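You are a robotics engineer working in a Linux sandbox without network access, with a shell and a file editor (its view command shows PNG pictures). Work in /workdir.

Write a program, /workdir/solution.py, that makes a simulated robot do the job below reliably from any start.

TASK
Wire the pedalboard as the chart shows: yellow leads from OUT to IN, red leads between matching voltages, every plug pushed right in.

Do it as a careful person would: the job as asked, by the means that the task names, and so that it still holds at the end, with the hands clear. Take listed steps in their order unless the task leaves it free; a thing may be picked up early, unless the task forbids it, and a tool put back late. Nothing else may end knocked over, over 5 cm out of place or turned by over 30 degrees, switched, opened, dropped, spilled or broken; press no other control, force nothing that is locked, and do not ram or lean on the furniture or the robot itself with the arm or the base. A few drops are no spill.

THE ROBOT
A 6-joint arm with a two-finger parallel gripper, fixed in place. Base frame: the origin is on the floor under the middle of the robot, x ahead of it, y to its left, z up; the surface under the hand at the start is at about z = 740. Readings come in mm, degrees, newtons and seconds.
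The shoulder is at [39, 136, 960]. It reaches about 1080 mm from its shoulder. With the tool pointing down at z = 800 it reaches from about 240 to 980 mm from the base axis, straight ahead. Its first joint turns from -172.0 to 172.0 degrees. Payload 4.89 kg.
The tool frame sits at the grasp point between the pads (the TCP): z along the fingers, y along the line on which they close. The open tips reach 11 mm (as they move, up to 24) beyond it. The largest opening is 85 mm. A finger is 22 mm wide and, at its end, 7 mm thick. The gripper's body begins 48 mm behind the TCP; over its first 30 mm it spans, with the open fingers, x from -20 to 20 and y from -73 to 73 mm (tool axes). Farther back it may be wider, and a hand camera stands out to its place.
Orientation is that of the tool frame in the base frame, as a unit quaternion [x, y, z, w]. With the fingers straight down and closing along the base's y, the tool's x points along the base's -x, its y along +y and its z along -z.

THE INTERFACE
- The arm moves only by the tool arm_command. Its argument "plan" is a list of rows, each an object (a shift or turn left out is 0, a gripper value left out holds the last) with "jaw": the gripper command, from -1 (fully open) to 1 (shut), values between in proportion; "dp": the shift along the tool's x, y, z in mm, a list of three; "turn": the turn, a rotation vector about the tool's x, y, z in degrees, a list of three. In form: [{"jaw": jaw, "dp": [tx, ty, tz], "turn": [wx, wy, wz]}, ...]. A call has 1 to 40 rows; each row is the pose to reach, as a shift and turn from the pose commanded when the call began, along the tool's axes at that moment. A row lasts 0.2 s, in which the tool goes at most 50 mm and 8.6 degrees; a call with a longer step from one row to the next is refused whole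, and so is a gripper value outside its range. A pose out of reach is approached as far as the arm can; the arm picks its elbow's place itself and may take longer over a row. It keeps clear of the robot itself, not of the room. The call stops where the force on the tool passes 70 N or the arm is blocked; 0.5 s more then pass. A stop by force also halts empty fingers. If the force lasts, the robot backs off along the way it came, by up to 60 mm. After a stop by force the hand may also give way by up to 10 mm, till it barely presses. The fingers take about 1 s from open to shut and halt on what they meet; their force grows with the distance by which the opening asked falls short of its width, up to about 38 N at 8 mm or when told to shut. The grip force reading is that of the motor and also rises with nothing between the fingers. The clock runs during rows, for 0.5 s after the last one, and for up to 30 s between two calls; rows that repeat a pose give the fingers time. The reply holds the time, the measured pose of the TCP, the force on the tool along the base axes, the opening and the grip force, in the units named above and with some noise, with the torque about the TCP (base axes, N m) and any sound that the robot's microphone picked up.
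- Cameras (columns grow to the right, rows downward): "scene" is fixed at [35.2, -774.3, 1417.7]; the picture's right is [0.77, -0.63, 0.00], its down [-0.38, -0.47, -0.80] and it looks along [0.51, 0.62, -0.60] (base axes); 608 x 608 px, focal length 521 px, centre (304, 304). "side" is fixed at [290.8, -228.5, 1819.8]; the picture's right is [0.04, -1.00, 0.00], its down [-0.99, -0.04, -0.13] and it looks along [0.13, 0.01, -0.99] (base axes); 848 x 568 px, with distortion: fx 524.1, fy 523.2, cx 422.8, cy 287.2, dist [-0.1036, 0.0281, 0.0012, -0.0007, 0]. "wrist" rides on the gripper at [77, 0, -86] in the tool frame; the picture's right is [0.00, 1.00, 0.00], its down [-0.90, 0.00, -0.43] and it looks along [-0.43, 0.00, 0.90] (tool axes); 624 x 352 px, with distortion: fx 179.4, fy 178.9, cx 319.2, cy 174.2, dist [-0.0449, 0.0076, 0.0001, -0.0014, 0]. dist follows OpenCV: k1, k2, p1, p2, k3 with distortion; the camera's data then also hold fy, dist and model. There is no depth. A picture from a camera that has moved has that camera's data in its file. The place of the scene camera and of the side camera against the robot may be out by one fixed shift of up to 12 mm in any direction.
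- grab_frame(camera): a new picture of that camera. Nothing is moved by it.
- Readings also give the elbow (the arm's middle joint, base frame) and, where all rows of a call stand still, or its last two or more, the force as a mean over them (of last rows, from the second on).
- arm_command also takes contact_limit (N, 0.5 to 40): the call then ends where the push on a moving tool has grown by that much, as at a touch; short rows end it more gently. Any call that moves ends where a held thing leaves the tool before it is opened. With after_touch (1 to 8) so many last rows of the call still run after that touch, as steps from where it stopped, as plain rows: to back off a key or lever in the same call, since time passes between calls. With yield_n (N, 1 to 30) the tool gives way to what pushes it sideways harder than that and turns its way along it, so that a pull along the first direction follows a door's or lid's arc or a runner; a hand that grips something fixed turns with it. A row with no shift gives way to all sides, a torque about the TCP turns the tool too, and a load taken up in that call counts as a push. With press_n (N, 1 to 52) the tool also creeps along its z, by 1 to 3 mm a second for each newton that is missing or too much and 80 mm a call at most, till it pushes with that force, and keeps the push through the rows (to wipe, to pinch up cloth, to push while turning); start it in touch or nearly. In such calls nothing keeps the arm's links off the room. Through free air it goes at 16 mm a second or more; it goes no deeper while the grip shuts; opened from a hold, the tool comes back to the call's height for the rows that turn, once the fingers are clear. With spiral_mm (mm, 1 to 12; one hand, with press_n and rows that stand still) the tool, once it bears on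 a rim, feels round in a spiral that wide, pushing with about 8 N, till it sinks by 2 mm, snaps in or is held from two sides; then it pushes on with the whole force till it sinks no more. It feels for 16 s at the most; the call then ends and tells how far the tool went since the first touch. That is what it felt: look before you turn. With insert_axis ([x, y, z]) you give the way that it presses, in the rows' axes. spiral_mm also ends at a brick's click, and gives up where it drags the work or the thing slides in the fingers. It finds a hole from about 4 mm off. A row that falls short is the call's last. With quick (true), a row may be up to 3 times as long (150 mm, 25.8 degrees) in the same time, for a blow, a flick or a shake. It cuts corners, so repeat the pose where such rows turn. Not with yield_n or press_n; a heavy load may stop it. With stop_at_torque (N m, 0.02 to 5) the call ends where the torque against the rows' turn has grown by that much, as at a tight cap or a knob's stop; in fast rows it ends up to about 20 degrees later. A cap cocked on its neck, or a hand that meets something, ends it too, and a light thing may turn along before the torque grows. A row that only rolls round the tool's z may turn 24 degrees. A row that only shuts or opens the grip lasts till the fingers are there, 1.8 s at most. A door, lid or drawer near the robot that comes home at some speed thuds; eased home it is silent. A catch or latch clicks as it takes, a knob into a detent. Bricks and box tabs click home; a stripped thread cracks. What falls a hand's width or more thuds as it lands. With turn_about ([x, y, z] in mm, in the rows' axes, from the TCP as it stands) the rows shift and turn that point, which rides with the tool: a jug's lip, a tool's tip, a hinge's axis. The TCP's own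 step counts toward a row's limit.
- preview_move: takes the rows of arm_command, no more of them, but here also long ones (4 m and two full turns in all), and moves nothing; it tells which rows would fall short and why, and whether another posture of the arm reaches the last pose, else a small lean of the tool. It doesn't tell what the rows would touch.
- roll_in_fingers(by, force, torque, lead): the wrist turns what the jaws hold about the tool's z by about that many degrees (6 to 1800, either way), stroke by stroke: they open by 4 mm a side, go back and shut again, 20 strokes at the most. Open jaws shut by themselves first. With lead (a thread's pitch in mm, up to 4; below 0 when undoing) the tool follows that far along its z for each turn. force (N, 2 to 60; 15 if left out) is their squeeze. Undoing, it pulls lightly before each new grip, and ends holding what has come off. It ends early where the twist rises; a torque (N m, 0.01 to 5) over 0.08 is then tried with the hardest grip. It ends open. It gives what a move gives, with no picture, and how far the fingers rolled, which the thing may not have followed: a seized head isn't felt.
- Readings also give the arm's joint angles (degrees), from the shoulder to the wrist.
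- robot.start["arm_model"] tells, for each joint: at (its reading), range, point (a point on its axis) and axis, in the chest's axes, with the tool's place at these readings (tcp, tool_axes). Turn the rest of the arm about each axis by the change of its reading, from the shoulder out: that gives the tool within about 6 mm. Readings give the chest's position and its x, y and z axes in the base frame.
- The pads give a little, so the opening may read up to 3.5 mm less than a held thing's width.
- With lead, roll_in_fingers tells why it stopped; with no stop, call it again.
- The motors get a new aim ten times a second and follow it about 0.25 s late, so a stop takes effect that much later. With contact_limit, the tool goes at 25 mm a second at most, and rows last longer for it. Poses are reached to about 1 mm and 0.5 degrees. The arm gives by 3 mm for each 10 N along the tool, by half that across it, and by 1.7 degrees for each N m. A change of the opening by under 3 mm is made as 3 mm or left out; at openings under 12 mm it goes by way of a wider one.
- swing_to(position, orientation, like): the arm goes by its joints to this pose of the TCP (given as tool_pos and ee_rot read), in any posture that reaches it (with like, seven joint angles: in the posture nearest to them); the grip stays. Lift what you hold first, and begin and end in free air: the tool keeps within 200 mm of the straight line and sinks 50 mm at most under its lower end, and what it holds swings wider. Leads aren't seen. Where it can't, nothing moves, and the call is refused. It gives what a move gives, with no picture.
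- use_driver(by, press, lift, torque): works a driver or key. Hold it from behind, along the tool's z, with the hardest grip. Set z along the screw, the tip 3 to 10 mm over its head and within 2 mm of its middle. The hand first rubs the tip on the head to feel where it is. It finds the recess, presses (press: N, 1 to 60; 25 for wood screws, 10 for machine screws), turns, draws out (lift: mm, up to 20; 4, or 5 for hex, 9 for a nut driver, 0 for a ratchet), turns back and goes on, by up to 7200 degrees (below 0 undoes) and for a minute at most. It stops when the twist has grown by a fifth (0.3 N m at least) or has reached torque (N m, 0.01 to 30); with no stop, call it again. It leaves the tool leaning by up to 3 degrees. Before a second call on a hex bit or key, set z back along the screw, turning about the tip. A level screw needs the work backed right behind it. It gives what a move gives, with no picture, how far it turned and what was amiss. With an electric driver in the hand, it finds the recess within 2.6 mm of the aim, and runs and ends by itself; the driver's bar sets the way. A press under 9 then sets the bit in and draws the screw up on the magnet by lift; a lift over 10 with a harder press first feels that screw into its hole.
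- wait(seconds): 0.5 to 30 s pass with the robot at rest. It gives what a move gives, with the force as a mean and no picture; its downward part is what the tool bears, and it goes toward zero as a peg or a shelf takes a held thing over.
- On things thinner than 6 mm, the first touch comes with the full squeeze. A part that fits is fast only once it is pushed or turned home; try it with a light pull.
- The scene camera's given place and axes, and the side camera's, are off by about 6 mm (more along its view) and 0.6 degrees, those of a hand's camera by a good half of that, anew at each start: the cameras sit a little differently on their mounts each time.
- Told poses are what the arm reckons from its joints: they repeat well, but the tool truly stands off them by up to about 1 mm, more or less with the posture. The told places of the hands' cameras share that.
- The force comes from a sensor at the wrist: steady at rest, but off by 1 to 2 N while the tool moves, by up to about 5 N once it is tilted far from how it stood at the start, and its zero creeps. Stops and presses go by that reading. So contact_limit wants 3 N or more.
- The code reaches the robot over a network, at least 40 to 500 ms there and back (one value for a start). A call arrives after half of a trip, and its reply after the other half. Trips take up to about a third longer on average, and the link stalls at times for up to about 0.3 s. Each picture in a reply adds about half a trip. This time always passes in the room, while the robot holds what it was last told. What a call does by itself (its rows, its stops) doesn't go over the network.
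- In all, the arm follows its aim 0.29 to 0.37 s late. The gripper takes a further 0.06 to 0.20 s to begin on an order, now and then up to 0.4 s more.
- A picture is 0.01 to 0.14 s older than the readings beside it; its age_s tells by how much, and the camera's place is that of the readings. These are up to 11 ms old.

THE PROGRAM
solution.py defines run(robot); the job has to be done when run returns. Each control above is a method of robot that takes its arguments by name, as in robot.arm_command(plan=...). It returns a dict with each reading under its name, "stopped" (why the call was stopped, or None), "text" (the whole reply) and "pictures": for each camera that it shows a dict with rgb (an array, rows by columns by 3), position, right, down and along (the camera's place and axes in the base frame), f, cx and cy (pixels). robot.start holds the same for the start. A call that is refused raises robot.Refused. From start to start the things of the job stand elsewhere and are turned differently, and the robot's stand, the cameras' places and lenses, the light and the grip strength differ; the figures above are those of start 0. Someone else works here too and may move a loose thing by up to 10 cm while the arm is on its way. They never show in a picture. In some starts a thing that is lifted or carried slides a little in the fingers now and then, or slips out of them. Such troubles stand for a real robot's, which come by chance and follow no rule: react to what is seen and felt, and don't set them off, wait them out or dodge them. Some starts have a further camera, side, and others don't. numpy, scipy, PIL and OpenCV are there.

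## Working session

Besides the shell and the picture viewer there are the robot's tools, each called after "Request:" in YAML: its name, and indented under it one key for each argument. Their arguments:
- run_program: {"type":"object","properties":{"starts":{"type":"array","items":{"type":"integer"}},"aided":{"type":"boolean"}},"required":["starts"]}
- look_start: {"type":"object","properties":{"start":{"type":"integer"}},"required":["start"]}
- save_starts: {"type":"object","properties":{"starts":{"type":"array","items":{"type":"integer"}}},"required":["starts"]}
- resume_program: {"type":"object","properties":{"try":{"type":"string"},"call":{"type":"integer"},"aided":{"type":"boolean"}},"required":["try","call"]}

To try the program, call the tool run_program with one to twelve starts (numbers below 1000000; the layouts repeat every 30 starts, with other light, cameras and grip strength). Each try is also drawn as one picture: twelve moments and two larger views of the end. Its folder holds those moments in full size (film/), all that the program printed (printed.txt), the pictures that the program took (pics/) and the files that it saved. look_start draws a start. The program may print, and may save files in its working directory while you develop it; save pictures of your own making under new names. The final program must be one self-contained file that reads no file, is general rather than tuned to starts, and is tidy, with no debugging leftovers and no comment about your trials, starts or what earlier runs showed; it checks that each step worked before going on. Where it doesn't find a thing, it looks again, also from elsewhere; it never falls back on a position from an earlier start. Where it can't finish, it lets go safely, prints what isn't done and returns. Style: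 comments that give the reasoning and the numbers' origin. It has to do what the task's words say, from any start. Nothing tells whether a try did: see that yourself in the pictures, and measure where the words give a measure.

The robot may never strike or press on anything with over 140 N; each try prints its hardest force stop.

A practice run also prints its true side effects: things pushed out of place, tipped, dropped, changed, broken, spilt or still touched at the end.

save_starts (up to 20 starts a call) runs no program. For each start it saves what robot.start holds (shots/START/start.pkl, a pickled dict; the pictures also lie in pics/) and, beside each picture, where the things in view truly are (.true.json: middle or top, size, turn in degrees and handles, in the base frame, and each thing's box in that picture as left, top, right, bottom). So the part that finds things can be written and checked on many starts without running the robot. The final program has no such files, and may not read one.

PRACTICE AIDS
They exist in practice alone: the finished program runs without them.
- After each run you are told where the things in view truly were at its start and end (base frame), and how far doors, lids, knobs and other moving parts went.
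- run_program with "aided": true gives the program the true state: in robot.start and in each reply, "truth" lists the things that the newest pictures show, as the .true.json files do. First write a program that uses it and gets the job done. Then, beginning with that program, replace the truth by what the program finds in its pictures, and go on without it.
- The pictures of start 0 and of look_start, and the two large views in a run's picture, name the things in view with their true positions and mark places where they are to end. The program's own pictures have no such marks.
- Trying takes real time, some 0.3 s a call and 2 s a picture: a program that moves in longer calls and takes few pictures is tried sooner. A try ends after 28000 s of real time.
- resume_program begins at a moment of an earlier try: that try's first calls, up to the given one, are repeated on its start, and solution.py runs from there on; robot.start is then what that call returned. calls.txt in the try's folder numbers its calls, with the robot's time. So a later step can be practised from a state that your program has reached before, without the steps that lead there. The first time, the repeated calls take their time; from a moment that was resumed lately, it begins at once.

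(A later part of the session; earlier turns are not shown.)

Request:
run_program:
  starts: [1440,1441,1442,1443,1444,1445,1446,1447,1448,1449,1450,1451]

```text
start 1440: the program ran to its end; ended at 995 s after 431 calls; force stops 0; side effects: none; picture: runs/063_start1440/film.png
truly, at the start (base frame, mm): yellow patch lead middle [476.0, -523.0, 744.0]; yellow patch plug middle [455.0, -442.0, 747.0], turned 20.0 degrees; yellow patch plug middle [497.0, -442.0, 747.0], turned 163.0 degrees; yellow patch lead middle [595.0, -546.0, 744.0]; yellow patch plug middle [546.0, -479.0, 747.0], turned 41.0 degrees; yellow patch plug middle [585.0, -463.0, 747.0], turned -176.0 degrees; yellow patch lead middle [654.0, -468.0, 744.0]; yellow patch plug middle [663.0, -386.0, 747.0], turned -1.0 degrees; yellow patch plug middle [702.0, -401.0, 747.0], turned 142.0 degrees; red power lead middle [350.0, 242.0, 742.0]; red power plug middle [368.0, 147.0, 746.0], turned -160.0 degrees; red power plug middle [406.0, 164.0, 746.0], turned -159.0 degrees; red power lead middle [429.0, 192.0, 742.0]; red power plug middle [431.0, 95.0, 746.0], turned 20.0 degrees; red power plug middle [471.0, 107.0, 746.0], turned -169.0 degrees; red power lead middle [601.0, 236.0, 742.0]
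truly, at the end (base frame, mm): yellow patch lead middle [512.0, -63.0, 874.0]; yellow patch plug middle [520.0, -84.0, 811.0], turned 16.0 degrees; yellow patch plug middle [521.0, -39.0, 811.0], turned 7.0 degrees; yellow patch lead middle [523.0, -272.0, 892.0]; yellow patch plug middle [519.0, -295.0, 812.0], turned 10.0 degrees; yellow patch plug middle [519.0, -250.0, 811.0], turned 7.0 degrees; yellow patch lead middle [524.0, -166.0, 891.0]; yellow patch plug middle [520.0, -190.0, 811.0], turned 11.0 degrees; yellow patch plug middle [520.0, -144.0, 811.0], turned 6.0 degrees; red power lead middle [547.0, -246.0, 849.0]; red power plug middle [518.0, -326.0, 819.0], turned 176.0 degrees; red power plug middle [596.0, -258.0, 819.0], turned -99.0 degrees; red power lead middle [578.0, -95.0, 870.0]; red power plug middle [597.0, -198.0, 819.0], turned -134.0 degrees; red power plug middle [521.0, -10.0, 819.0], turned 164.0 degrees; red power lead middle [576.0, -74.0, 844.0]
All seven leads are plugged in.

start 1441: the program ran to its end; ended at 1149 s after 478 calls; force stops 0; side effects: none; picture: runs/063_start1441/film.png
truly, at the start (base frame, mm): yellow patch lead middle [424.0, -424.0, 744.0]; yellow patch plug middle [420.0, -341.0, 747.0], turned 8.0 degrees; yellow patch plug middle [461.0, -350.0, 747.0], turned 151.0 degrees; yellow patch lead middle [632.0, -456.0, 744.0]; yellow patch plug middle [599.0, -380.0, 747.0], turned 29.0 degrees; yellow patch plug middle [640.0, -373.0, 747.0], turned 172.0 degrees; yellow patch lead middle [695.0, -456.0, 744.0]; yellow patch plug middle [704.0, -374.0, 747.0], turned -1.0 degrees; yellow patch plug middle [743.0, -388.0, 747.0], turned 142.0 degrees; red power lead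 middle [442.0, 366.0, 742.0]; red power plug middle [443.0, 269.0, 746.0], turned 25.0 degrees; red power plug middle [484.0, 279.0, 746.0], turned 180.0 degrees; red power lead middle [559.0, 331.0, 742.0]; red power plug middle [526.0, 240.0, 746.0], turned 4.0 degrees; red power plug middle [567.0, 235.0, 746.0], turned 159.0 degrees; red power lead middle [620.0, 335.0, 742.0]
truly, at the end (base frame, mm): yellow patch lead middle [649.0, -152.0, 891.0]; yellow patch plug middle [649.0, -173.0, 811.0], turned 2.0 degrees; yellow patch plug middle [640.0, -129.0, 811.0], turned -4.0 degrees; yellow patch lead middle [603.0, 54.0, 887.0]; yellow patch plug middle [608.0, 34.0, 812.0], turned 4.0 degrees; yellow patch plug middle [600.0, 78.0, 811.0], turned 0.0 degrees; yellow patch lead middle [629.0, -48.0, 891.0]; yellow patch plug middle [629.0, -70.0, 811.0], turned 5.0 degrees; yellow patch plug middle [620.0, -25.0, 811.0], turned 0.0 degrees; red power lead middle [667.0, -119.0, 855.0]; red power plug middle [655.0, -203.0, 820.0], turned 174.0 degrees; red power plug middle [717.0, -121.0, 819.0], turned -81.0 degrees; red power lead middle [664.0, 34.0, 877.0]; red power plug middle [706.0, -62.0, 820.0], turned -120.0 degrees; red power plug middle [594.0, 107.0, 819.0], turned -157.0 degrees; red power lead middle [668.0, 48.0, 836.0]
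All seven leads are plugged in.

start 1442: the program ran to its end; ended at 1133 s after 493 calls; force stops 0; side effects: none; picture: runs/063_start1442/film.png
truly, at the start (base frame, mm): yellow patch lead middle [574.0, -564.0, 744.0]; yellow patch plug middle [578.0, -481.0, 747.0], turned 2.0 degrees; yellow patch plug middle [618.0, -494.0, 747.0], turned 145.0 degrees; yellow patch lead middle [693.0, -537.0, 744.0]; yellow patch plug middle [663.0, -459.0, 747.0], turned 27.0 degrees; yellow patch plug middle [705.0, -454.0, 747.0], turned 170.0 degrees; yellow patch lead middle [811.0, -560.0, 744.0]; yellow patch plug middle [761.0, -494.0, 747.0], turned 42.0 degrees; yellow patch plug middle [800.0, -478.0, 747.0], turned -175.0 degrees; red power lead middle [562.0, 164.0, 742.0]; red power plug middle [529.0, 73.0, 746.0], turned 5.0 degrees; red power plug middle [571.0, 68.0, 746.0], turned 159.0 degrees; red power lead middle [676.0, 233.0, 744.0]; red power plug middle [622.0, 154.0, 746.0], turned 152.0 degrees; red power plug middle [656.0, 138.0, 746.0], turned 158.0 degrees; red power lead middle [721.0, 205.0, 742.0]
truly, at the end (base frame, mm): yellow patch lead middle [745.0, -50.0, 891.0]; yellow patch plug middle [742.0, -73.0, 811.0], turned -3.0 degrees; yellow patch plug middle [740.0, -28.0, 811.0], turned -2.0 degrees; yellow patch lead middle [745.0, -150.0, 885.0]; yellow patch plug middle [746.0, -179.0, 811.0], turned 11.0 degrees; yellow patch plug middle [744.0, -133.0, 811.0], turned 9.0 degrees; yellow patch lead middle [748.0, -257.0, 885.0]; yellow patch plug middle [750.0, -284.0, 811.0], turned 8.0 degrees; yellow patch plug middle [748.0, -239.0, 811.0], turned 5.0 degrees; red power lead middle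 [781.0, -235.0, 878.0]; red power plug middle [751.0, -314.0, 819.0], turned 180.0 degrees; red power plug middle [825.0, -243.0, 819.0], turned -96.0 degrees; red power lead middle [808.0, -71.0, 875.0]; red power plug middle [742.0, -103.0, 819.0], turned 140.0 degrees; red power plug middle [821.0, -123.0, 819.0], turned -101.0 degrees; red power lead middle [767.0, -109.0, 869.0]
All seven leads are plugged in.

start 1443: the program ran to its end; ended at 1158 s after 510 calls; force stops 0; side effects: none; picture: runs/063_start1443/film.png
truly, at the start (base frame, mm): yellow patch lead middle [592.0, -375.0, 744.0]; yellow patch plug middle [563.0, -297.0, 747.0], turned 25.0 degrees; yellow patch plug middle [605.0, -293.0, 747.0], turned 169.0 degrees; yellow patch lead middle [702.0, -498.0, 744.0]; yellow patch plug middle [685.0, -417.0, 747.0], turned 17.0 degrees; yellow patch plug middle [727.0, -419.0, 747.0], turned 160.0 degrees; yellow patch lead middle [819.0, -516.0, 744.0]; yellow patch plug middle [788.0, -439.0, 747.0], turned 27.0 degrees; yellow patch plug middle [830.0, -433.0, 747.0], turned 170.0 degrees; red power lead middle [566.0, 233.0, 742.0]; red power plug middle [515.0, 151.0, 746.0], turned -7.0 degrees; red power plug middle [555.0, 137.0, 746.0], turned 147.0 degrees; red power lead middle [662.0, 301.0, 742.0]; red power plug middle [619.0, 215.0, 746.0], turned -5.0 degrees; red power plug middle [660.0, 205.0, 746.0], turned 156.0 degrees; red power lead middle [717.0, 284.0, 742.0]
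truly, at the end (base frame, mm): yellow patch lead middle [764.0, -2.0, 891.0]; yellow patch plug middle [760.0, -23.0, 811.0], turned -7.0 degrees; yellow patch plug middle [760.0, 22.0, 811.0], turned -9.0 degrees; yellow patch lead middle [764.0, -105.0, 891.0]; yellow patch plug middle [760.0, -129.0, 811.0], turned 11.0 degrees; yellow patch plug middle [760.0, -83.0, 811.0], turned 5.0 degrees; yellow patch lead middle [762.0, -212.0, 889.0]; yellow patch plug middle [760.0, -234.0, 811.0], turned -6.0 degrees; yellow patch plug middle [760.0, -189.0, 811.0], turned -9.0 degrees; red power lead middle [789.0, -182.0, 852.0]; red power plug middle [761.0, -264.0, 819.0], turned 166.0 degrees; red power plug middle [838.0, -196.0, 820.0], turned -98.0 degrees; red power lead middle [814.0, -35.0, 873.0]; red power plug middle [837.0, -135.0, 819.0], turned -125.0 degrees; red power plug middle [760.0, 52.0, 819.0], turned -173.0 degrees; red power lead middle [792.0, -14.0, 859.0]
All seven leads are plugged in.

start 1444: the program ran to its end; ended at 1041 s after 511 calls; force stops 0; side effects: none; picture: runs/063_start1444/film.png
truly, at the start (base frame, mm): yellow patch lead middle [378.0, -508.0, 744.0]; yellow patch plug middle [371.0, -425.0, 747.0], turned 10.0 degrees; yellow patch plug middle [412.0, -433.0, 747.0], turned 153.0 degrees; yellow patch lead middle [542.0, -527.0, 744.0]; yellow patch plug middle [538.0, -444.0, 747.0], turned 8.0 degrees; yellow patch plug middle [579.0, -453.0, 747.0], turned 151.0 degrees; yellow patch lead middle [633.0, -534.0, 744.0]; yellow patch plug middle [619.0, -452.0, 747.0], turned 15.0 degrees; yellow patch plug middle [661.0, -456.0, 747.0], turned 158.0 degrees; red power lead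 middle [433.0, 174.0, 742.0]; red power plug middle [378.0, 95.0, 746.0], turned -10.0 degrees; red power plug middle [417.0, 79.0, 746.0], turned 139.0 degrees; red power lead middle [496.0, 236.0, 742.0]; red power plug middle [483.0, 140.0, 746.0], turned 12.0 degrees; red power plug middle [524.0, 144.0, 746.0], turned 171.0 degrees; red power lead middle [569.0, 266.0, 742.0]
truly, at the end (base frame, mm): yellow patch lead middle [593.0, -268.0, 891.0]; yellow patch plug middle [590.0, -292.0, 811.0], turned 10.0 degrees; yellow patch plug middle [589.0, -247.0, 811.0], turned 7.0 degrees; yellow patch lead middle [592.0, -164.0, 891.0]; yellow patch plug middle [588.0, -187.0, 811.0], turned -7.0 degrees; yellow patch plug middle [587.0, -141.0, 811.0], turned -9.0 degrees; yellow patch lead middle [590.0, -57.0, 891.0]; yellow patch plug middle [587.0, -81.0, 811.0], turned 9.0 degrees; yellow patch plug middle [586.0, -35.0, 811.0], turned 8.0 degrees; red power lead middle [617.0, -240.0, 852.0]; red power plug middle [591.0, -322.0, 820.0], turned 171.0 degrees; red power plug middle [666.0, -252.0, 820.0], turned -89.0 degrees; red power lead middle [643.0, -92.0, 871.0]; red power plug middle [665.0, -192.0, 819.0], turned -125.0 degrees; red power plug middle [586.0, -6.0, 820.0], turned -172.0 degrees; red power lead middle [642.0, -70.0, 858.0]
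All seven leads are plugged in.

start 1445: the program ran to its end; ended at 1287 s after 528 calls; force stops 0; side effects: none; picture: runs/063_start1445/film.png
truly, at the start (base frame, mm): yellow patch lead middle [620.0, -406.0, 744.0]; yellow patch plug middle [576.0, -335.0, 747.0], turned 37.0 degrees; yellow patch plug middle [616.0, -323.0, 747.0], turned -180.0 degrees; yellow patch lead middle [674.0, -384.0, 744.0]; yellow patch plug middle [665.0, -302.0, 747.0], turned 11.0 degrees; yellow patch plug middle [707.0, -308.0, 747.0], turned 154.0 degrees; yellow patch lead middle [803.0, -422.0, 744.0]; yellow patch plug middle [766.0, -347.0, 747.0], turned 31.0 degrees; yellow patch plug middle [808.0, -339.0, 747.0], turned 174.0 degrees; red power lead middle [584.0, 359.0, 742.0]; red power plug middle [551.0, 268.0, 746.0], turned 5.0 degrees; red power plug middle [593.0, 263.0, 746.0], turned 159.0 degrees; red power lead middle [650.0, 381.0, 742.0]; red power plug middle [635.0, 286.0, 746.0], turned 15.0 degrees; red power plug middle [677.0, 288.0, 746.0], turned 170.0 degrees; red power lead middle [878.0, 286.0, 744.0]
truly, at the end (base frame, mm): yellow patch lead middle [682.0, 96.0, 891.0]; yellow patch plug middle [675.0, 74.0, 811.0], turned -12.0 degrees; yellow patch plug middle [681.0, 119.0, 811.0], turned -15.0 degrees; yellow patch lead middle [668.0, -7.0, 891.0]; yellow patch plug middle [661.0, -31.0, 811.0], turned 1.0 degrees; yellow patch plug middle [667.0, 15.0, 811.0], turned -3.0 degrees; yellow patch lead middle [653.0, -112.0, 891.0]; yellow patch plug middle [646.0, -135.0, 811.0], turned 2.0 degrees; yellow patch plug middle [652.0, -90.0, 811.0], turned -1.0 degrees; red power lead middle [677.0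, 51.0, 850.0]; red power plug middle [736.0, -48.0, 819.0], turned -113.0 degrees; red power plug middle [685.0, 149.0, 820.0], turned -26.0 degrees; red power lead middle [739.0, 72.0, 852.0]; red power plug middle [671.0, 45.0, 819.0], turned 145.0 degrees; red power plug middle [744.0, 11.0, 819.0], turned -104.0 degrees; red power lead middle [681.0, -88.0, 852.0]
Setback with the lead between 9V and FUZZ DC: there was no room to take the plug.
All seven leads are plugged in.

start 1446: the program ran to its end; ended at 1117 s after 515 calls; force stops 0; side effects: none; picture: runs/063_start1446/film.png
truly, at the start (base frame, mm): yellow patch lead middle [584.0, -602.0, 744.0]; yellow patch plug middle [594.0, -519.0, 747.0], turned -2.0 degrees; yellow patch plug middle [633.0, -535.0, 747.0], turned 141.0 degrees; yellow patch lead middle [729.0, -598.0, 744.0]; yellow patch plug middle [695.0, -523.0, 747.0], turned 29.0 degrees; yellow patch plug middle [737.0, -516.0, 747.0], turned 172.0 degrees; yellow patch lead middle [793.0, -616.0, 744.0]; yellow patch plug middle [778.0, -534.0, 747.0], turned 16.0 degrees; yellow patch plug middle [820.0, -537.0, 747.0], turned 159.0 degrees; red power lead middle [532.0, 181.0, 742.0]; red power plug middle [543.0, 85.0, 746.0], turned 31.0 degrees; red power plug middle [582.0, 98.0, 746.0], turned -175.0 degrees; red power lead middle [635.0, 189.0, 742.0]; red power plug middle [628.0, 93.0, 746.0], turned 20.0 degrees; red power plug middle [669.0, 99.0, 746.0], turned 175.0 degrees; red power lead middle [740.0, 178.0, 742.0]
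truly, at the end (base frame, mm): yellow patch lead middle [686.0, -96.0, 891.0]; yellow patch plug middle [678.0, -118.0, 811.0], turned 2.0 degrees; yellow patch plug middle [686.0, -74.0, 811.0], turned -5.0 degrees; yellow patch lead middle [644.0, -301.0, 887.0]; yellow patch plug middle [640.0, -326.0, 811.0], turned 0.0 degrees; yellow patch plug middle [648.0, -281.0, 811.0], turned -4.0 degrees; yellow patch lead middle [666.0, -202.0, 891.0]; yellow patch plug middle [659.0, -223.0, 811.0], turned -15.0 degrees; yellow patch plug middle [667.0, -177.0, 811.0], turned -18.0 degrees; red power lead middle [681.0, -284.0, 880.0]; red power plug middle [635.0, -355.0, 820.0], turned 168.0 degrees; red power plug middle [723.0, -302.0, 819.0], turned -109.0 degrees; red power lead middle [729.0, -139.0, 876.0]; red power plug middle [734.0, -243.0, 819.0], turned -130.0 degrees; red power plug middle [691.0, -45.0, 819.0], turned 178.0 degrees; red power lead middle [741.0, -129.0, 835.0]
All seven leads are plugged in.

start 1447: the program ran to its end; ended at 1188 s after 514 calls; force stops 0; side effects: none; picture: runs/063_start1447/film.png
truly, at the start (base frame, mm): yellow patch lead middle [484.0, -527.0, 747.0]; yellow patch plug middle [524.0, -461.0, 750.0], turned -59.0 degrees; yellow patch plug middle [549.0, -489.0, 747.0], turned -63.0 degrees; yellow patch lead middle [630.0, -535.0, 744.0]; yellow patch plug middle [628.0, -453.0, 747.0], turned -7.0 degrees; yellow patch plug middle [665.0, -459.0, 747.0], turned 158.0 degrees; yellow patch lead middle [751.0, -537.0, 744.0]; yellow patch plug middle [723.0, -459.0, 747.0], turned 25.0 degrees; yellow patch plug middle [765.0, -455.0, 747.0], turned 168.0 degrees; red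 power lead middle [485.0, 212.0, 742.0]; red power plug middle [486.0, 115.0, 746.0], turned 25.0 degrees; red power plug middle [526.0, 125.0, 746.0], turned 179.0 degrees; red power lead middle [598.0, 248.0, 742.0]; red power plug middle [565.0, 157.0, 746.0], turned 5.0 degrees; red power plug middle [606.0, 152.0, 746.0], turned 159.0 degrees; red power lead middle [663.0, 197.0, 742.0]
truly, at the end (base frame, mm): yellow patch lead middle [612.0, -162.0, 891.0]; yellow patch plug middle [615.0, -141.0, 811.0], turned 177.0 degrees; yellow patch plug middle [615.0, -187.0, 811.0], turned 180.0 degrees; yellow patch lead middle [623.0, -57.0, 891.0]; yellow patch plug middle [614.0, -81.0, 811.0], turned 11.0 degrees; yellow patch plug middle [614.0, -36.0, 811.0], turned 7.0 degrees; yellow patch lead middle [621.0, -268.0, 891.0]; yellow patch plug middle [617.0, -292.0, 811.0], turned 10.0 degrees; yellow patch plug middle [616.0, -247.0, 811.0], turned 7.0 degrees; red power lead middle [644.0, -242.0, 847.0]; red power plug middle [617.0, -323.0, 819.0], turned -179.0 degrees; red power plug middle [693.0, -253.0, 820.0], turned -96.0 degrees; red power lead middle [667.0, -93.0, 877.0]; red power plug middle [693.0, -193.0, 819.0], turned -129.0 degrees; red power plug middle [613.0, -6.0, 820.0], turned -176.0 degrees; red power lead middle [651.0, -79.0, 887.0]
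Setback with the lead between TREMOLO IN and DRIVE OUT: the lead's other plug is not in sight.
All seven leads are plugged in.

start 1448: the program ran to its end; ended at 1207 s after 532 calls; force stops 0; side effects: none; picture: runs/063_start1448/film.png
truly, at the start (base frame, mm): yellow patch lead middle [570.0, -363.0, 744.0]; yellow patch plug middle [533.0, -288.0, 747.0], turned 32.0 degrees; yellow patch plug middle [575.0, -280.0, 747.0], turned 175.0 degrees; yellow patch lead middle [723.0, -365.0, 744.0]; yellow patch plug middle [700.0, -286.0, 747.0], turned 22.0 degrees; yellow patch plug middle [742.0, -284.0, 747.0], turned 165.0 degrees; yellow patch lead middle [798.0, -370.0, 744.0]; yellow patch plug middle [777.0, -290.0, 747.0], turned 21.0 degrees; yellow patch plug middle [819.0, -290.0, 747.0], turned 163.0 degrees; red power lead middle [570.0, 365.0, 742.0]; red power plug middle [519.0, 283.0, 746.0], turned -7.0 degrees; red power plug middle [559.0, 269.0, 746.0], turned 147.0 degrees; red power lead middle [637.0, 365.0, 742.0]; red power plug middle [616.0, 270.0, 746.0], turned 12.0 degrees; red power plug middle [658.0, 271.0, 746.0], turned 166.0 degrees; red power lead middle [761.0, 400.0, 742.0]
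truly, at the end (base frame, mm): yellow patch lead middle [701.0, 5.0, 890.0]; yellow patch plug middle [696.0, -22.0, 811.0], turned -2.0 degrees; yellow patch plug middle [691.0, 24.0, 811.0], turned -5.0 degrees; yellow patch lead middle [669.0, 99.0, 863.0]; yellow patch plug middle [686.0, 83.0, 811.0], turned 12.0 degrees; yellow patch plug middle [681.0, 128.0, 812.0], turned 10.0 degrees; yellow patch lead middle [707.0, -106.0, 885.0]; yellow patch plug middle [705.0, -127.0, 812.0], turned 11.0 degrees; yellow patch plug middle [701.0, -82.0, 811.0], turned 8.0 degrees; red power lead middle [741.0, 77.0, 873.0]; red power plug middle [773.0, -22.0, 819.0], turned -125.0 degrees; red power plug middle [679.0, 158.0, 820.0], turned -167.0 degrees; red power lead middle [744.0, 97.0, 860.0]; red power plug middle [688.0, 53.0, 820.0], turned 144.0 degrees; red power plug middle [767.0, 38.0, 819.0], turned -89.0 degrees; red power lead middle [718.0, 54.0, 854.0]
All seven leads are plugged in.

start 1449: the program ran to its end; ended at 1553 s after 766 calls; force stops 0; side effects: none; picture: runs/063_start1449/film.png
truly, at the start (base frame, mm): yellow patch lead middle [422.0, -536.0, 744.0]; yellow patch plug middle [439.0, -455.0, 747.0], turned -6.0 degrees; yellow patch plug middle [477.0, -473.0, 747.0], turned 137.0 degrees; yellow patch lead middle [600.0, -528.0, 744.0]; yellow patch plug middle [591.0, -445.0, 747.0], turned 12.0 degrees; yellow patch plug middle [633.0, -451.0, 747.0], turned 155.0 degrees; yellow patch lead middle [705.0, -516.0, 744.0]; yellow patch plug middle [696.0, -434.0, 747.0], turned 12.0 degrees; yellow patch plug middle [737.0, -440.0, 747.0], turned 155.0 degrees; red power lead middle [421.0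, 162.0, 742.0]; red power plug middle [427.0, 66.0, 746.0], turned 28.0 degrees; red power plug middle [467.0, 78.0, 746.0], turned -177.0 degrees; red power lead middle [570.0, 229.0, 743.0]; red power plug middle [517.0, 146.0, 746.0], turned 159.0 degrees; red power plug middle [556.0, 135.0, 746.0], turned 159.0 degrees; red power lead middle [620.0, 225.0, 743.0]
truly, at the end (base frame, mm): yellow patch lead middle [620.0, -46.0, 861.0]; yellow patch plug middle [632.0, -62.0, 811.0], turned -9.0 degrees; yellow patch plug middle [633.0, -17.0, 811.0], turned -13.0 degrees; yellow patch lead middle [633.0, -143.0, 890.0]; yellow patch plug middle [630.0, -168.0, 811.0], turned 7.0 degrees; yellow patch plug middle [631.0, -122.0, 811.0], turned 6.0 degrees; yellow patch lead middle [629.0, -247.0, 889.0]; yellow patch plug middle [628.0, -273.0, 811.0], turned 10.0 degrees; yellow patch plug middle [629.0, -228.0, 811.0], turned 7.0 degrees; red power lead middle [706.0, -65.0, 866.0]; red power plug middle [632.0, -92.0, 819.0], turned 113.0 degrees; red power plug middle [708.0, -116.0, 819.0], turned -139.0 degrees; red power lead middle [656.0, -93.0, 863.0]; red power plug middle [630.0, -198.0, 819.0], turned 155.0 degrees; red power plug middle [709.0, -56.0, 819.0], turned -102.0 degrees; red power lead middle [656.0, -224.0, 836.0]
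Setback with the lead between 18V and DRIVE DC: the plug is not where it was.
Setback with the lead between 18V and DRIVE DC: the plug is not where it was.
Setback with the lead between 18V and DRIVE DC: the plug is not where it was.
Setback with the lead between 18V and DRIVE DC: the plug is not where it was.
Setback with the lead between 18V and DRIVE DC: the plug is not where it was.
Setback with the lead between 18V and DRIVE DC: the plug is not where it was.
Setback with the lead between 15V and TREMOLO DC: the plug is not where it was.
Setback with the lead between 15V and TREMOLO DC: the plug is not where it was.
Setback with the lead between 15V and TREMOLO DC: the plug is not where it was.
Setback with the lead between 15V and TREMOLO DC: the plug is not where it was.
Setback with the lead between 15V and TREMOLO DC: the plug is not where it was.
Setback with the lead between 15V and TREMOLO DC: the plug is not where it was.
Setback with the lead between 15V and TREMOLO DC: the pin did not find 15V.
All seven leads are plugged in.

start 1450: the program ran to its end; ended at 1147 s after 520 calls; force stops 0; side effects: none; picture: runs/063_start1450/film.png
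truly, at the start (base frame, mm): yellow patch lead middle [375.0, -591.0, 744.0]; yellow patch plug middle [372.0, -508.0, 747.0], turned 8.0 degrees; yellow patch plug middle [413.0, -517.0, 747.0], turned 151.0 degrees; yellow patch lead middle [556.0, -584.0, 744.0]; yellow patch plug middle [521.0, -510.0, 747.0], turned 31.0 degrees; yellow patch plug middle [562.0, -502.0, 747.0], turned 174.0 degrees; yellow patch lead middle [681.0, -599.0, 744.0]; yellow patch plug middle [642.0, -526.0, 747.0], turned 33.0 degrees; yellow patch plug middle [683.0, -516.0, 747.0], turned 177.0 degrees; red power lead middle [409.0, 194.0, 742.0]; red power plug middle [384.0, 101.0, 746.0], turned 10.0 degrees; red power plug middle [426.0, 99.0, 746.0], turned 164.0 degrees; red power lead middle [501.0, 205.0, 742.0]; red power plug middle [476.0, 112.0, 746.0], turned 9.0 degrees; red power plug middle [518.0, 110.0, 746.0], turned 164.0 degrees; red power lead middle [571.0, 183.0, 742.0]
truly, at the end (base frame, mm): yellow patch lead middle [551.0, -211.0, 891.0]; yellow patch plug middle [550.0, -234.0, 811.0], turned 0.0 degrees; yellow patch plug middle [545.0, -188.0, 811.0], turned -3.0 degrees; yellow patch lead middle [543.0, -103.0, 890.0]; yellow patch plug middle [538.0, -128.0, 811.0], turned 16.0 degrees; yellow patch plug middle [533.0, -83.0, 811.0], turned 12.0 degrees; yellow patch lead middle [563.0, -318.0, 891.0]; yellow patch plug middle [561.0, -338.0, 811.0], turned 0.0 degrees; yellow patch plug middle [556.0, -293.0, 811.0], turned -4.0 degrees; red power lead middle [582.0, -286.0, 854.0]; red power plug middle [564.0, -369.0, 820.0], turned 178.0 degrees; red power plug middle [633.0, -292.0, 819.0], turned -90.0 degrees; red power lead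 middle [592.0, -135.0, 878.0]; red power plug middle [627.0, -232.0, 820.0], turned -121.0 degrees; red power plug middle [530.0, -54.0, 820.0], turned -166.0 degrees; red power lead middle [575.0, -123.0, 891.0]
All seven leads are plugged in.

start 1451: the program ran to its end; ended at 1170 s after 460 calls; force stops 0; side effects: none; picture: runs/063_start1451/film.png
truly, at the start (base frame, mm): yellow patch lead middle [565.0, -482.0, 744.0]; yellow patch plug middle [581.0, -401.0, 747.0], turned -6.0 degrees; yellow patch plug middle [619.0, -419.0, 747.0], turned 138.0 degrees; yellow patch lead middle [756.0, -472.0, 744.0]; yellow patch plug middle [725.0, -395.0, 747.0], turned 28.0 degrees; yellow patch plug middle [766.0, -389.0, 747.0], turned 171.0 degrees; yellow patch lead middle [824.0, -499.0, 744.0]; yellow patch plug middle [815.0, -417.0, 747.0], turned 12.0 degrees; yellow patch plug middle [857.0, -423.0, 747.0], turned 155.0 degrees; red power lead middle [575.0, 308.0, 742.0]; red power plug middle [570.0, 212.0, 746.0], turned 21.0 degrees; red power plug middle [612.0, 218.0, 746.0], turned 176.0 degrees; red power lead middle [733.0, 274.0, 742.0]; red power plug middle [671.0, 206.0, 746.0], turned 145.0 degrees; red power plug middle [704.0, 178.0, 746.0], turned 120.0 degrees; red power lead middle [755.0, 271.0, 745.0]
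truly, at the end (base frame, mm): yellow patch lead middle [695.0, 7.0, 889.0]; yellow patch plug middle [697.0, -14.0, 811.0], turned 2.0 degrees; yellow patch plug middle [692.0, 31.0, 811.0], turned 0.0 degrees; yellow patch lead middle [708.0, -95.0, 891.0]; yellow patch plug middle [709.0, -119.0, 811.0], turned 18.0 degrees; yellow patch plug middle [704.0, -73.0, 811.0], turned 14.0 degrees; yellow patch lead middle [720.0, -201.0, 886.0]; yellow patch plug middle [720.0, -224.0, 811.0], turned -2.0 degrees; yellow patch plug middle [715.0, -179.0, 811.0], turned -10.0 degrees; red power lead middle [751.0, -20.0, 878.0]; red power plug middle [786.0, -118.0, 819.0], turned -120.0 degrees; red power plug middle [689.0, 60.0, 819.0], turned -172.0 degrees; red power lead middle [760.0, -4.0, 838.0]; red power plug middle [701.0, -44.0, 819.0], turned 140.0 degrees; red power plug middle [780.0, -58.0, 819.0], turned -98.0 degrees; red power lead middle [725.0, -51.0, 876.0]
All seven leads are plugged in.
```

```bash
cd /workdir; cmp solution.py solution_v17.py && echo same; cat fp.py; cat fin.py; ls runs/063_start1449; ls runs/063_start1449/pics | wc -l; sed -n 120,200p runs/063_start1449/calls.txt | cut -c1-140
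```

```text
same
# fp.py RUN_START callfrom callto cols scale : wrist pictures of a run by call number
import sys,glob,os,cv2,numpy as np
r='runs/'+sys.argv[1]; a,b,cols,sc=int(sys.argv[2]),int(sys.argv[3]),int(sys.argv[4]),float(sys.argv[5])
calls=[(int(l.split()[0]),l.split()[1]) for l in open(r+'/calls.txt') if 'grab_frame' in l]
pics=[p for p in sorted(glob.glob(r+'/pics/*.png'),key=lambda p:int(os.path.basename(p).split('_')[0])) if not os.path.basename(p).startswith('000')]
print(len(calls),len(pics))
ims=[]
for (c,t),p in zip(calls,pics):
    if a<=c<=b:
        im=cv2.resize(cv2.imread(p),None,fx=sc,fy=sc,interpolation=cv2.INTER_CUBIC)
        cv2.putText(im,f'call {c} {t}s {os.path.basename(p)}',(5,18),0,0.55,(255,255,0),2); ims.append(im)
while len(ims)%cols: ims.append(ims[0]*0)
cv2.imwrite('/workdir/v_fp.png',np.vstack([np.hstack(ims[i:i+cols]) for i in range(0,len(ims),cols)]))
# montage of the last inspection pictures of each start of a run: fin.py RUN [starts]
import sys,glob,pickle,cv2,numpy as np,re
run=sys.argv[1]
dirs=sorted(glob.glob('runs/%03d_start*'%int(run)),key=lambda d:int(d.split('start')[1]))
if len(sys.argv)>2: dirs=[d for d in dirs if d.split('start')[1] in sys.argv[2].split(',')]
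rows=[]
for d in dirs:
    L=open(d+'/log.txt').read().split('\n')
    ks=[];last=None
    for l in L:
        m=re.match(r'\s+k(\d+) wrist',l)
        if m: last=int(m.group(1))
        if l.startswith('INSPECT') and int(l.split()[-1])>0: ks.append(last)
    ks=[ks[i] for i in np.linspace(0,len(ks)-1,3).round().astype(int)] if ks else [last]*3
    row=[]
    for k in ks:
        im=cv2.imdecode(pickle.load(open(d+'/k%03d.pkl'%k,'rb'))['jpg'],1)[...,::-1]
        im=cv2.resize(np.ascontiguousarray(im[10:230,140:500]),None,fx=1.6,fy=1.6,interpolation=cv2.INTER_CUBIC)
        cv2.putText(im,'%s:%d'%(d.split('start')[1],k),(3,16),0,0.6,(255,0,255),2); row.append(im)
    rows.append(np.hstack(row))
cv2.imwrite('v/a.jpg',np.vstack(rows),[1,88])
calls.txt
film
film.png
pics
printed.txt
solution.py
438
120 204.2 s arm_command
121 205.6 s arm_command
122 207.0 s arm_command
123 208.4 s arm_command
124 209.9 s arm_command
125 211.3 s arm_command
126 212.5 s arm_command
127 214.6 s arm_command
128 216.4 s arm_command
129 216.5 s grab_frame
130 219.6 s arm_command
131 221.1 s arm_command
132 221.3 s grab_frame
133 222.6 s arm_command
134 224.2 s arm_command
135 225.8 s arm_command
136 227.3 s arm_command
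137 228.7 s arm_command
138 230.1 s arm_command
139 231.3 s arm_command
140 231.5 s grab_frame
141 233.6 s arm_command
142 235.0 s arm_command
143 235.2 s grab_frame
144 237.3 s arm_command
145 239.1 s arm_command
146 240.5 s arm_command
147 242.1 s arm_command
148 243.5 s arm_command
149 244.9 s arm_command
150 246.4 s arm_command
151 247.6 s arm_command
152 249.6 s arm_command
153 251.4 s arm_command
154 251.5 s grab_frame
155 254.6 s arm_command
156 258.4 s arm_command
157 258.5 s grab_frame
158 261.2 s arm_command
159 261.3 s grab_frame
160 266.3 s arm_command
161 266.4 s grab_frame
162 267.8 s arm_command
163 269.4 s arm_command
164 271.0 s arm_command
165 277.7 s arm_command
166 277.8 s grab_frame
167 281.6 s arm_command
168 281.7 s grab_frame
169 285.7 s arm_command
170 285.8 s grab_frame
171 289.8 s arm_command
172 289.9 s grab_frame
173 293.7 s arm_command
174 293.8 s grab_frame
175 297.6 s arm_command
176 297.7 s grab_frame
177 299.6 s arm_command
178 299.8 s grab_frame
179 304.1 s arm_command
180 304.2 s grab_frame
181 306.1 s arm_command
182 309.8 s arm_command
183 309.9 s grab_frame
184 313.6 s arm_command
185 313.7 s grab_frame
186 317.5 s arm_command
187 317.6 s grab_frame
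188 321.6 s arm_command
189 321.7 s grab_frame
190 325.5 s arm_command
191 325.6 s grab_frame
192 327.6 s arm_command
193 327.7 s grab_frame
194 331.8 s arm_command
195 332.0 s grab_frame
196 333.4 s arm_command
197 334.6 s arm_command
198 336.1 s arm_command
199 337.5 s arm_command
200 338.9 s arm_command
```

View /workdir/runs/063_start1449/film.png

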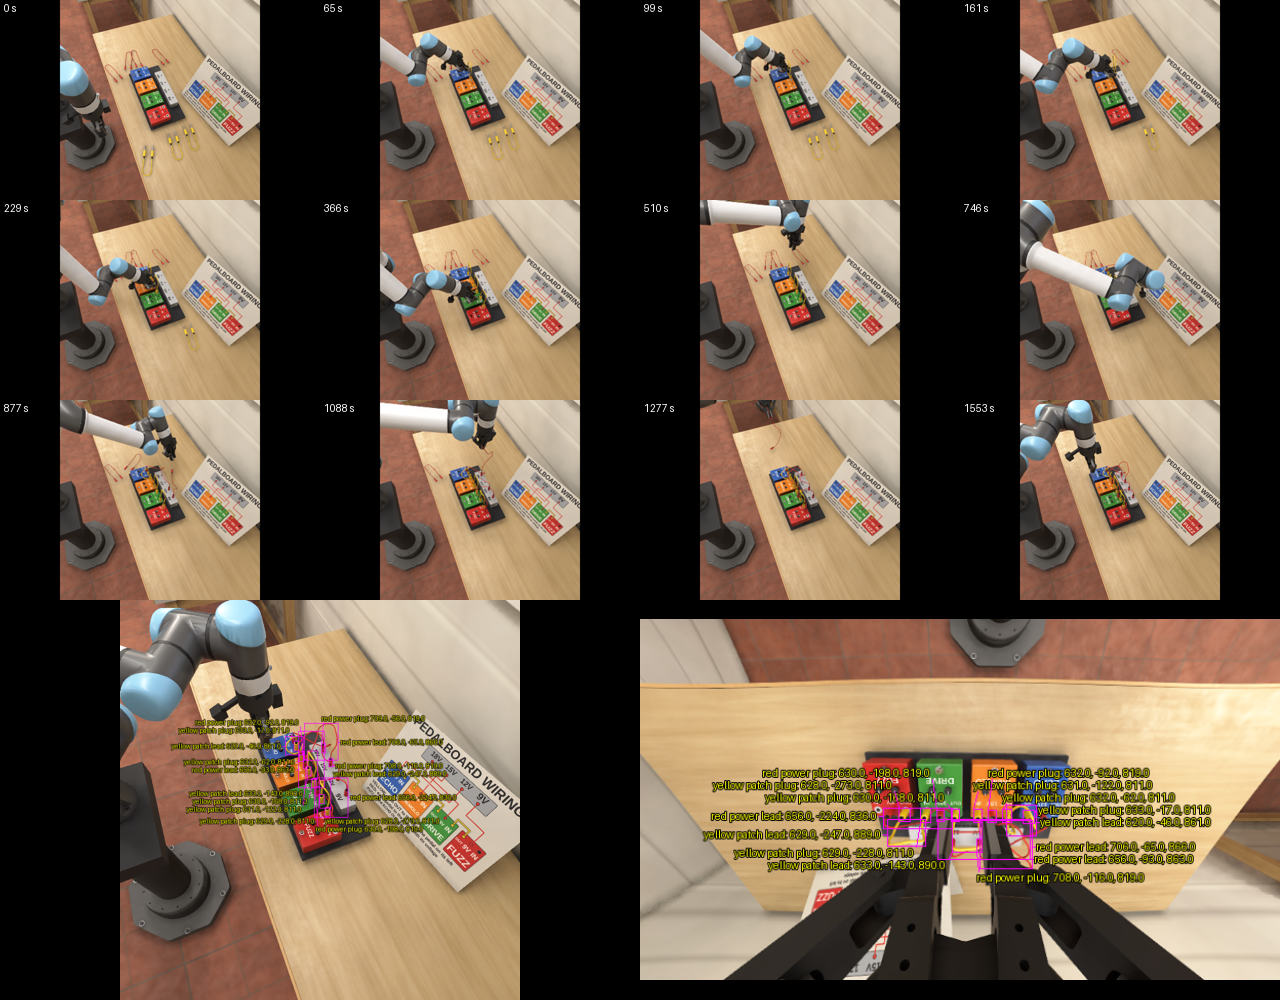

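```bash
cd /workdir && python3 fp.py 063_start1449 745 766 3 1.0 && cp v_fp.png v/end.png; awk '$2>380 && $2<480' runs/063_start1449/calls.txt | tr '\n' ';' | cut -c1-2200
```

```text
216 216
232 381.6 s arm_command;233 383.4 s arm_command;234 384.9 s arm_command;235 386.3 s arm_command;236 387.7 s arm_command;237 389.1 s arm_command;238 390.5 s arm_command;239 391.7 s arm_command;240 393.6 s arm_command;241 395.4 s arm_command;242 395.5 s grab_frame;243 398.5 s arm_command;244 403.2 s arm_command;245 403.3 s grab_frame;246 405.6 s arm_command;247 405.7 s grab_frame;248 409.4 s arm_command;249 409.5 s grab_frame;250 412.6 s arm_command;251 412.7 s grab_frame;252 415.8 s arm_command;253 415.9 s grab_frame;254 419.9 s arm_command;255 420.0 s grab_frame;256 421.8 s arm_command;257 421.9 s grab_frame;258 424.6 s arm_command;259 424.8 s grab_frame;260 428.3 s arm_command;261 428.4 s grab_frame;262 431.5 s arm_command;263 431.6 s grab_frame;264 434.7 s arm_command;265 434.8 s grab_frame;266 439.0 s arm_command;267 439.1 s grab_frame;268 441.3 s arm_command;269 441.4 s grab_frame;270 444.1 s arm_command;271 444.2 s grab_frame;272 447.5 s arm_command;273 447.7 s grab_frame;274 450.7 s arm_command;275 450.8 s grab_frame;276 453.9 s arm_command;277 454.0 s grab_frame;278 458.0 s arm_command;279 458.1 s grab_frame;280 460.4 s arm_command;281 460.5 s grab_frame;282 462.8 s arm_command;283 462.9 s grab_frame;284 466.4 s arm_command;285 466.6 s grab_frame;286 469.6 s arm_command;287 469.7 s grab_frame;288 472.8 s arm_command;289 472.9 s grab_frame;290 476.9 s arm_command;291 477.0 s grab_frame;292 479.8 s arm_command;
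```

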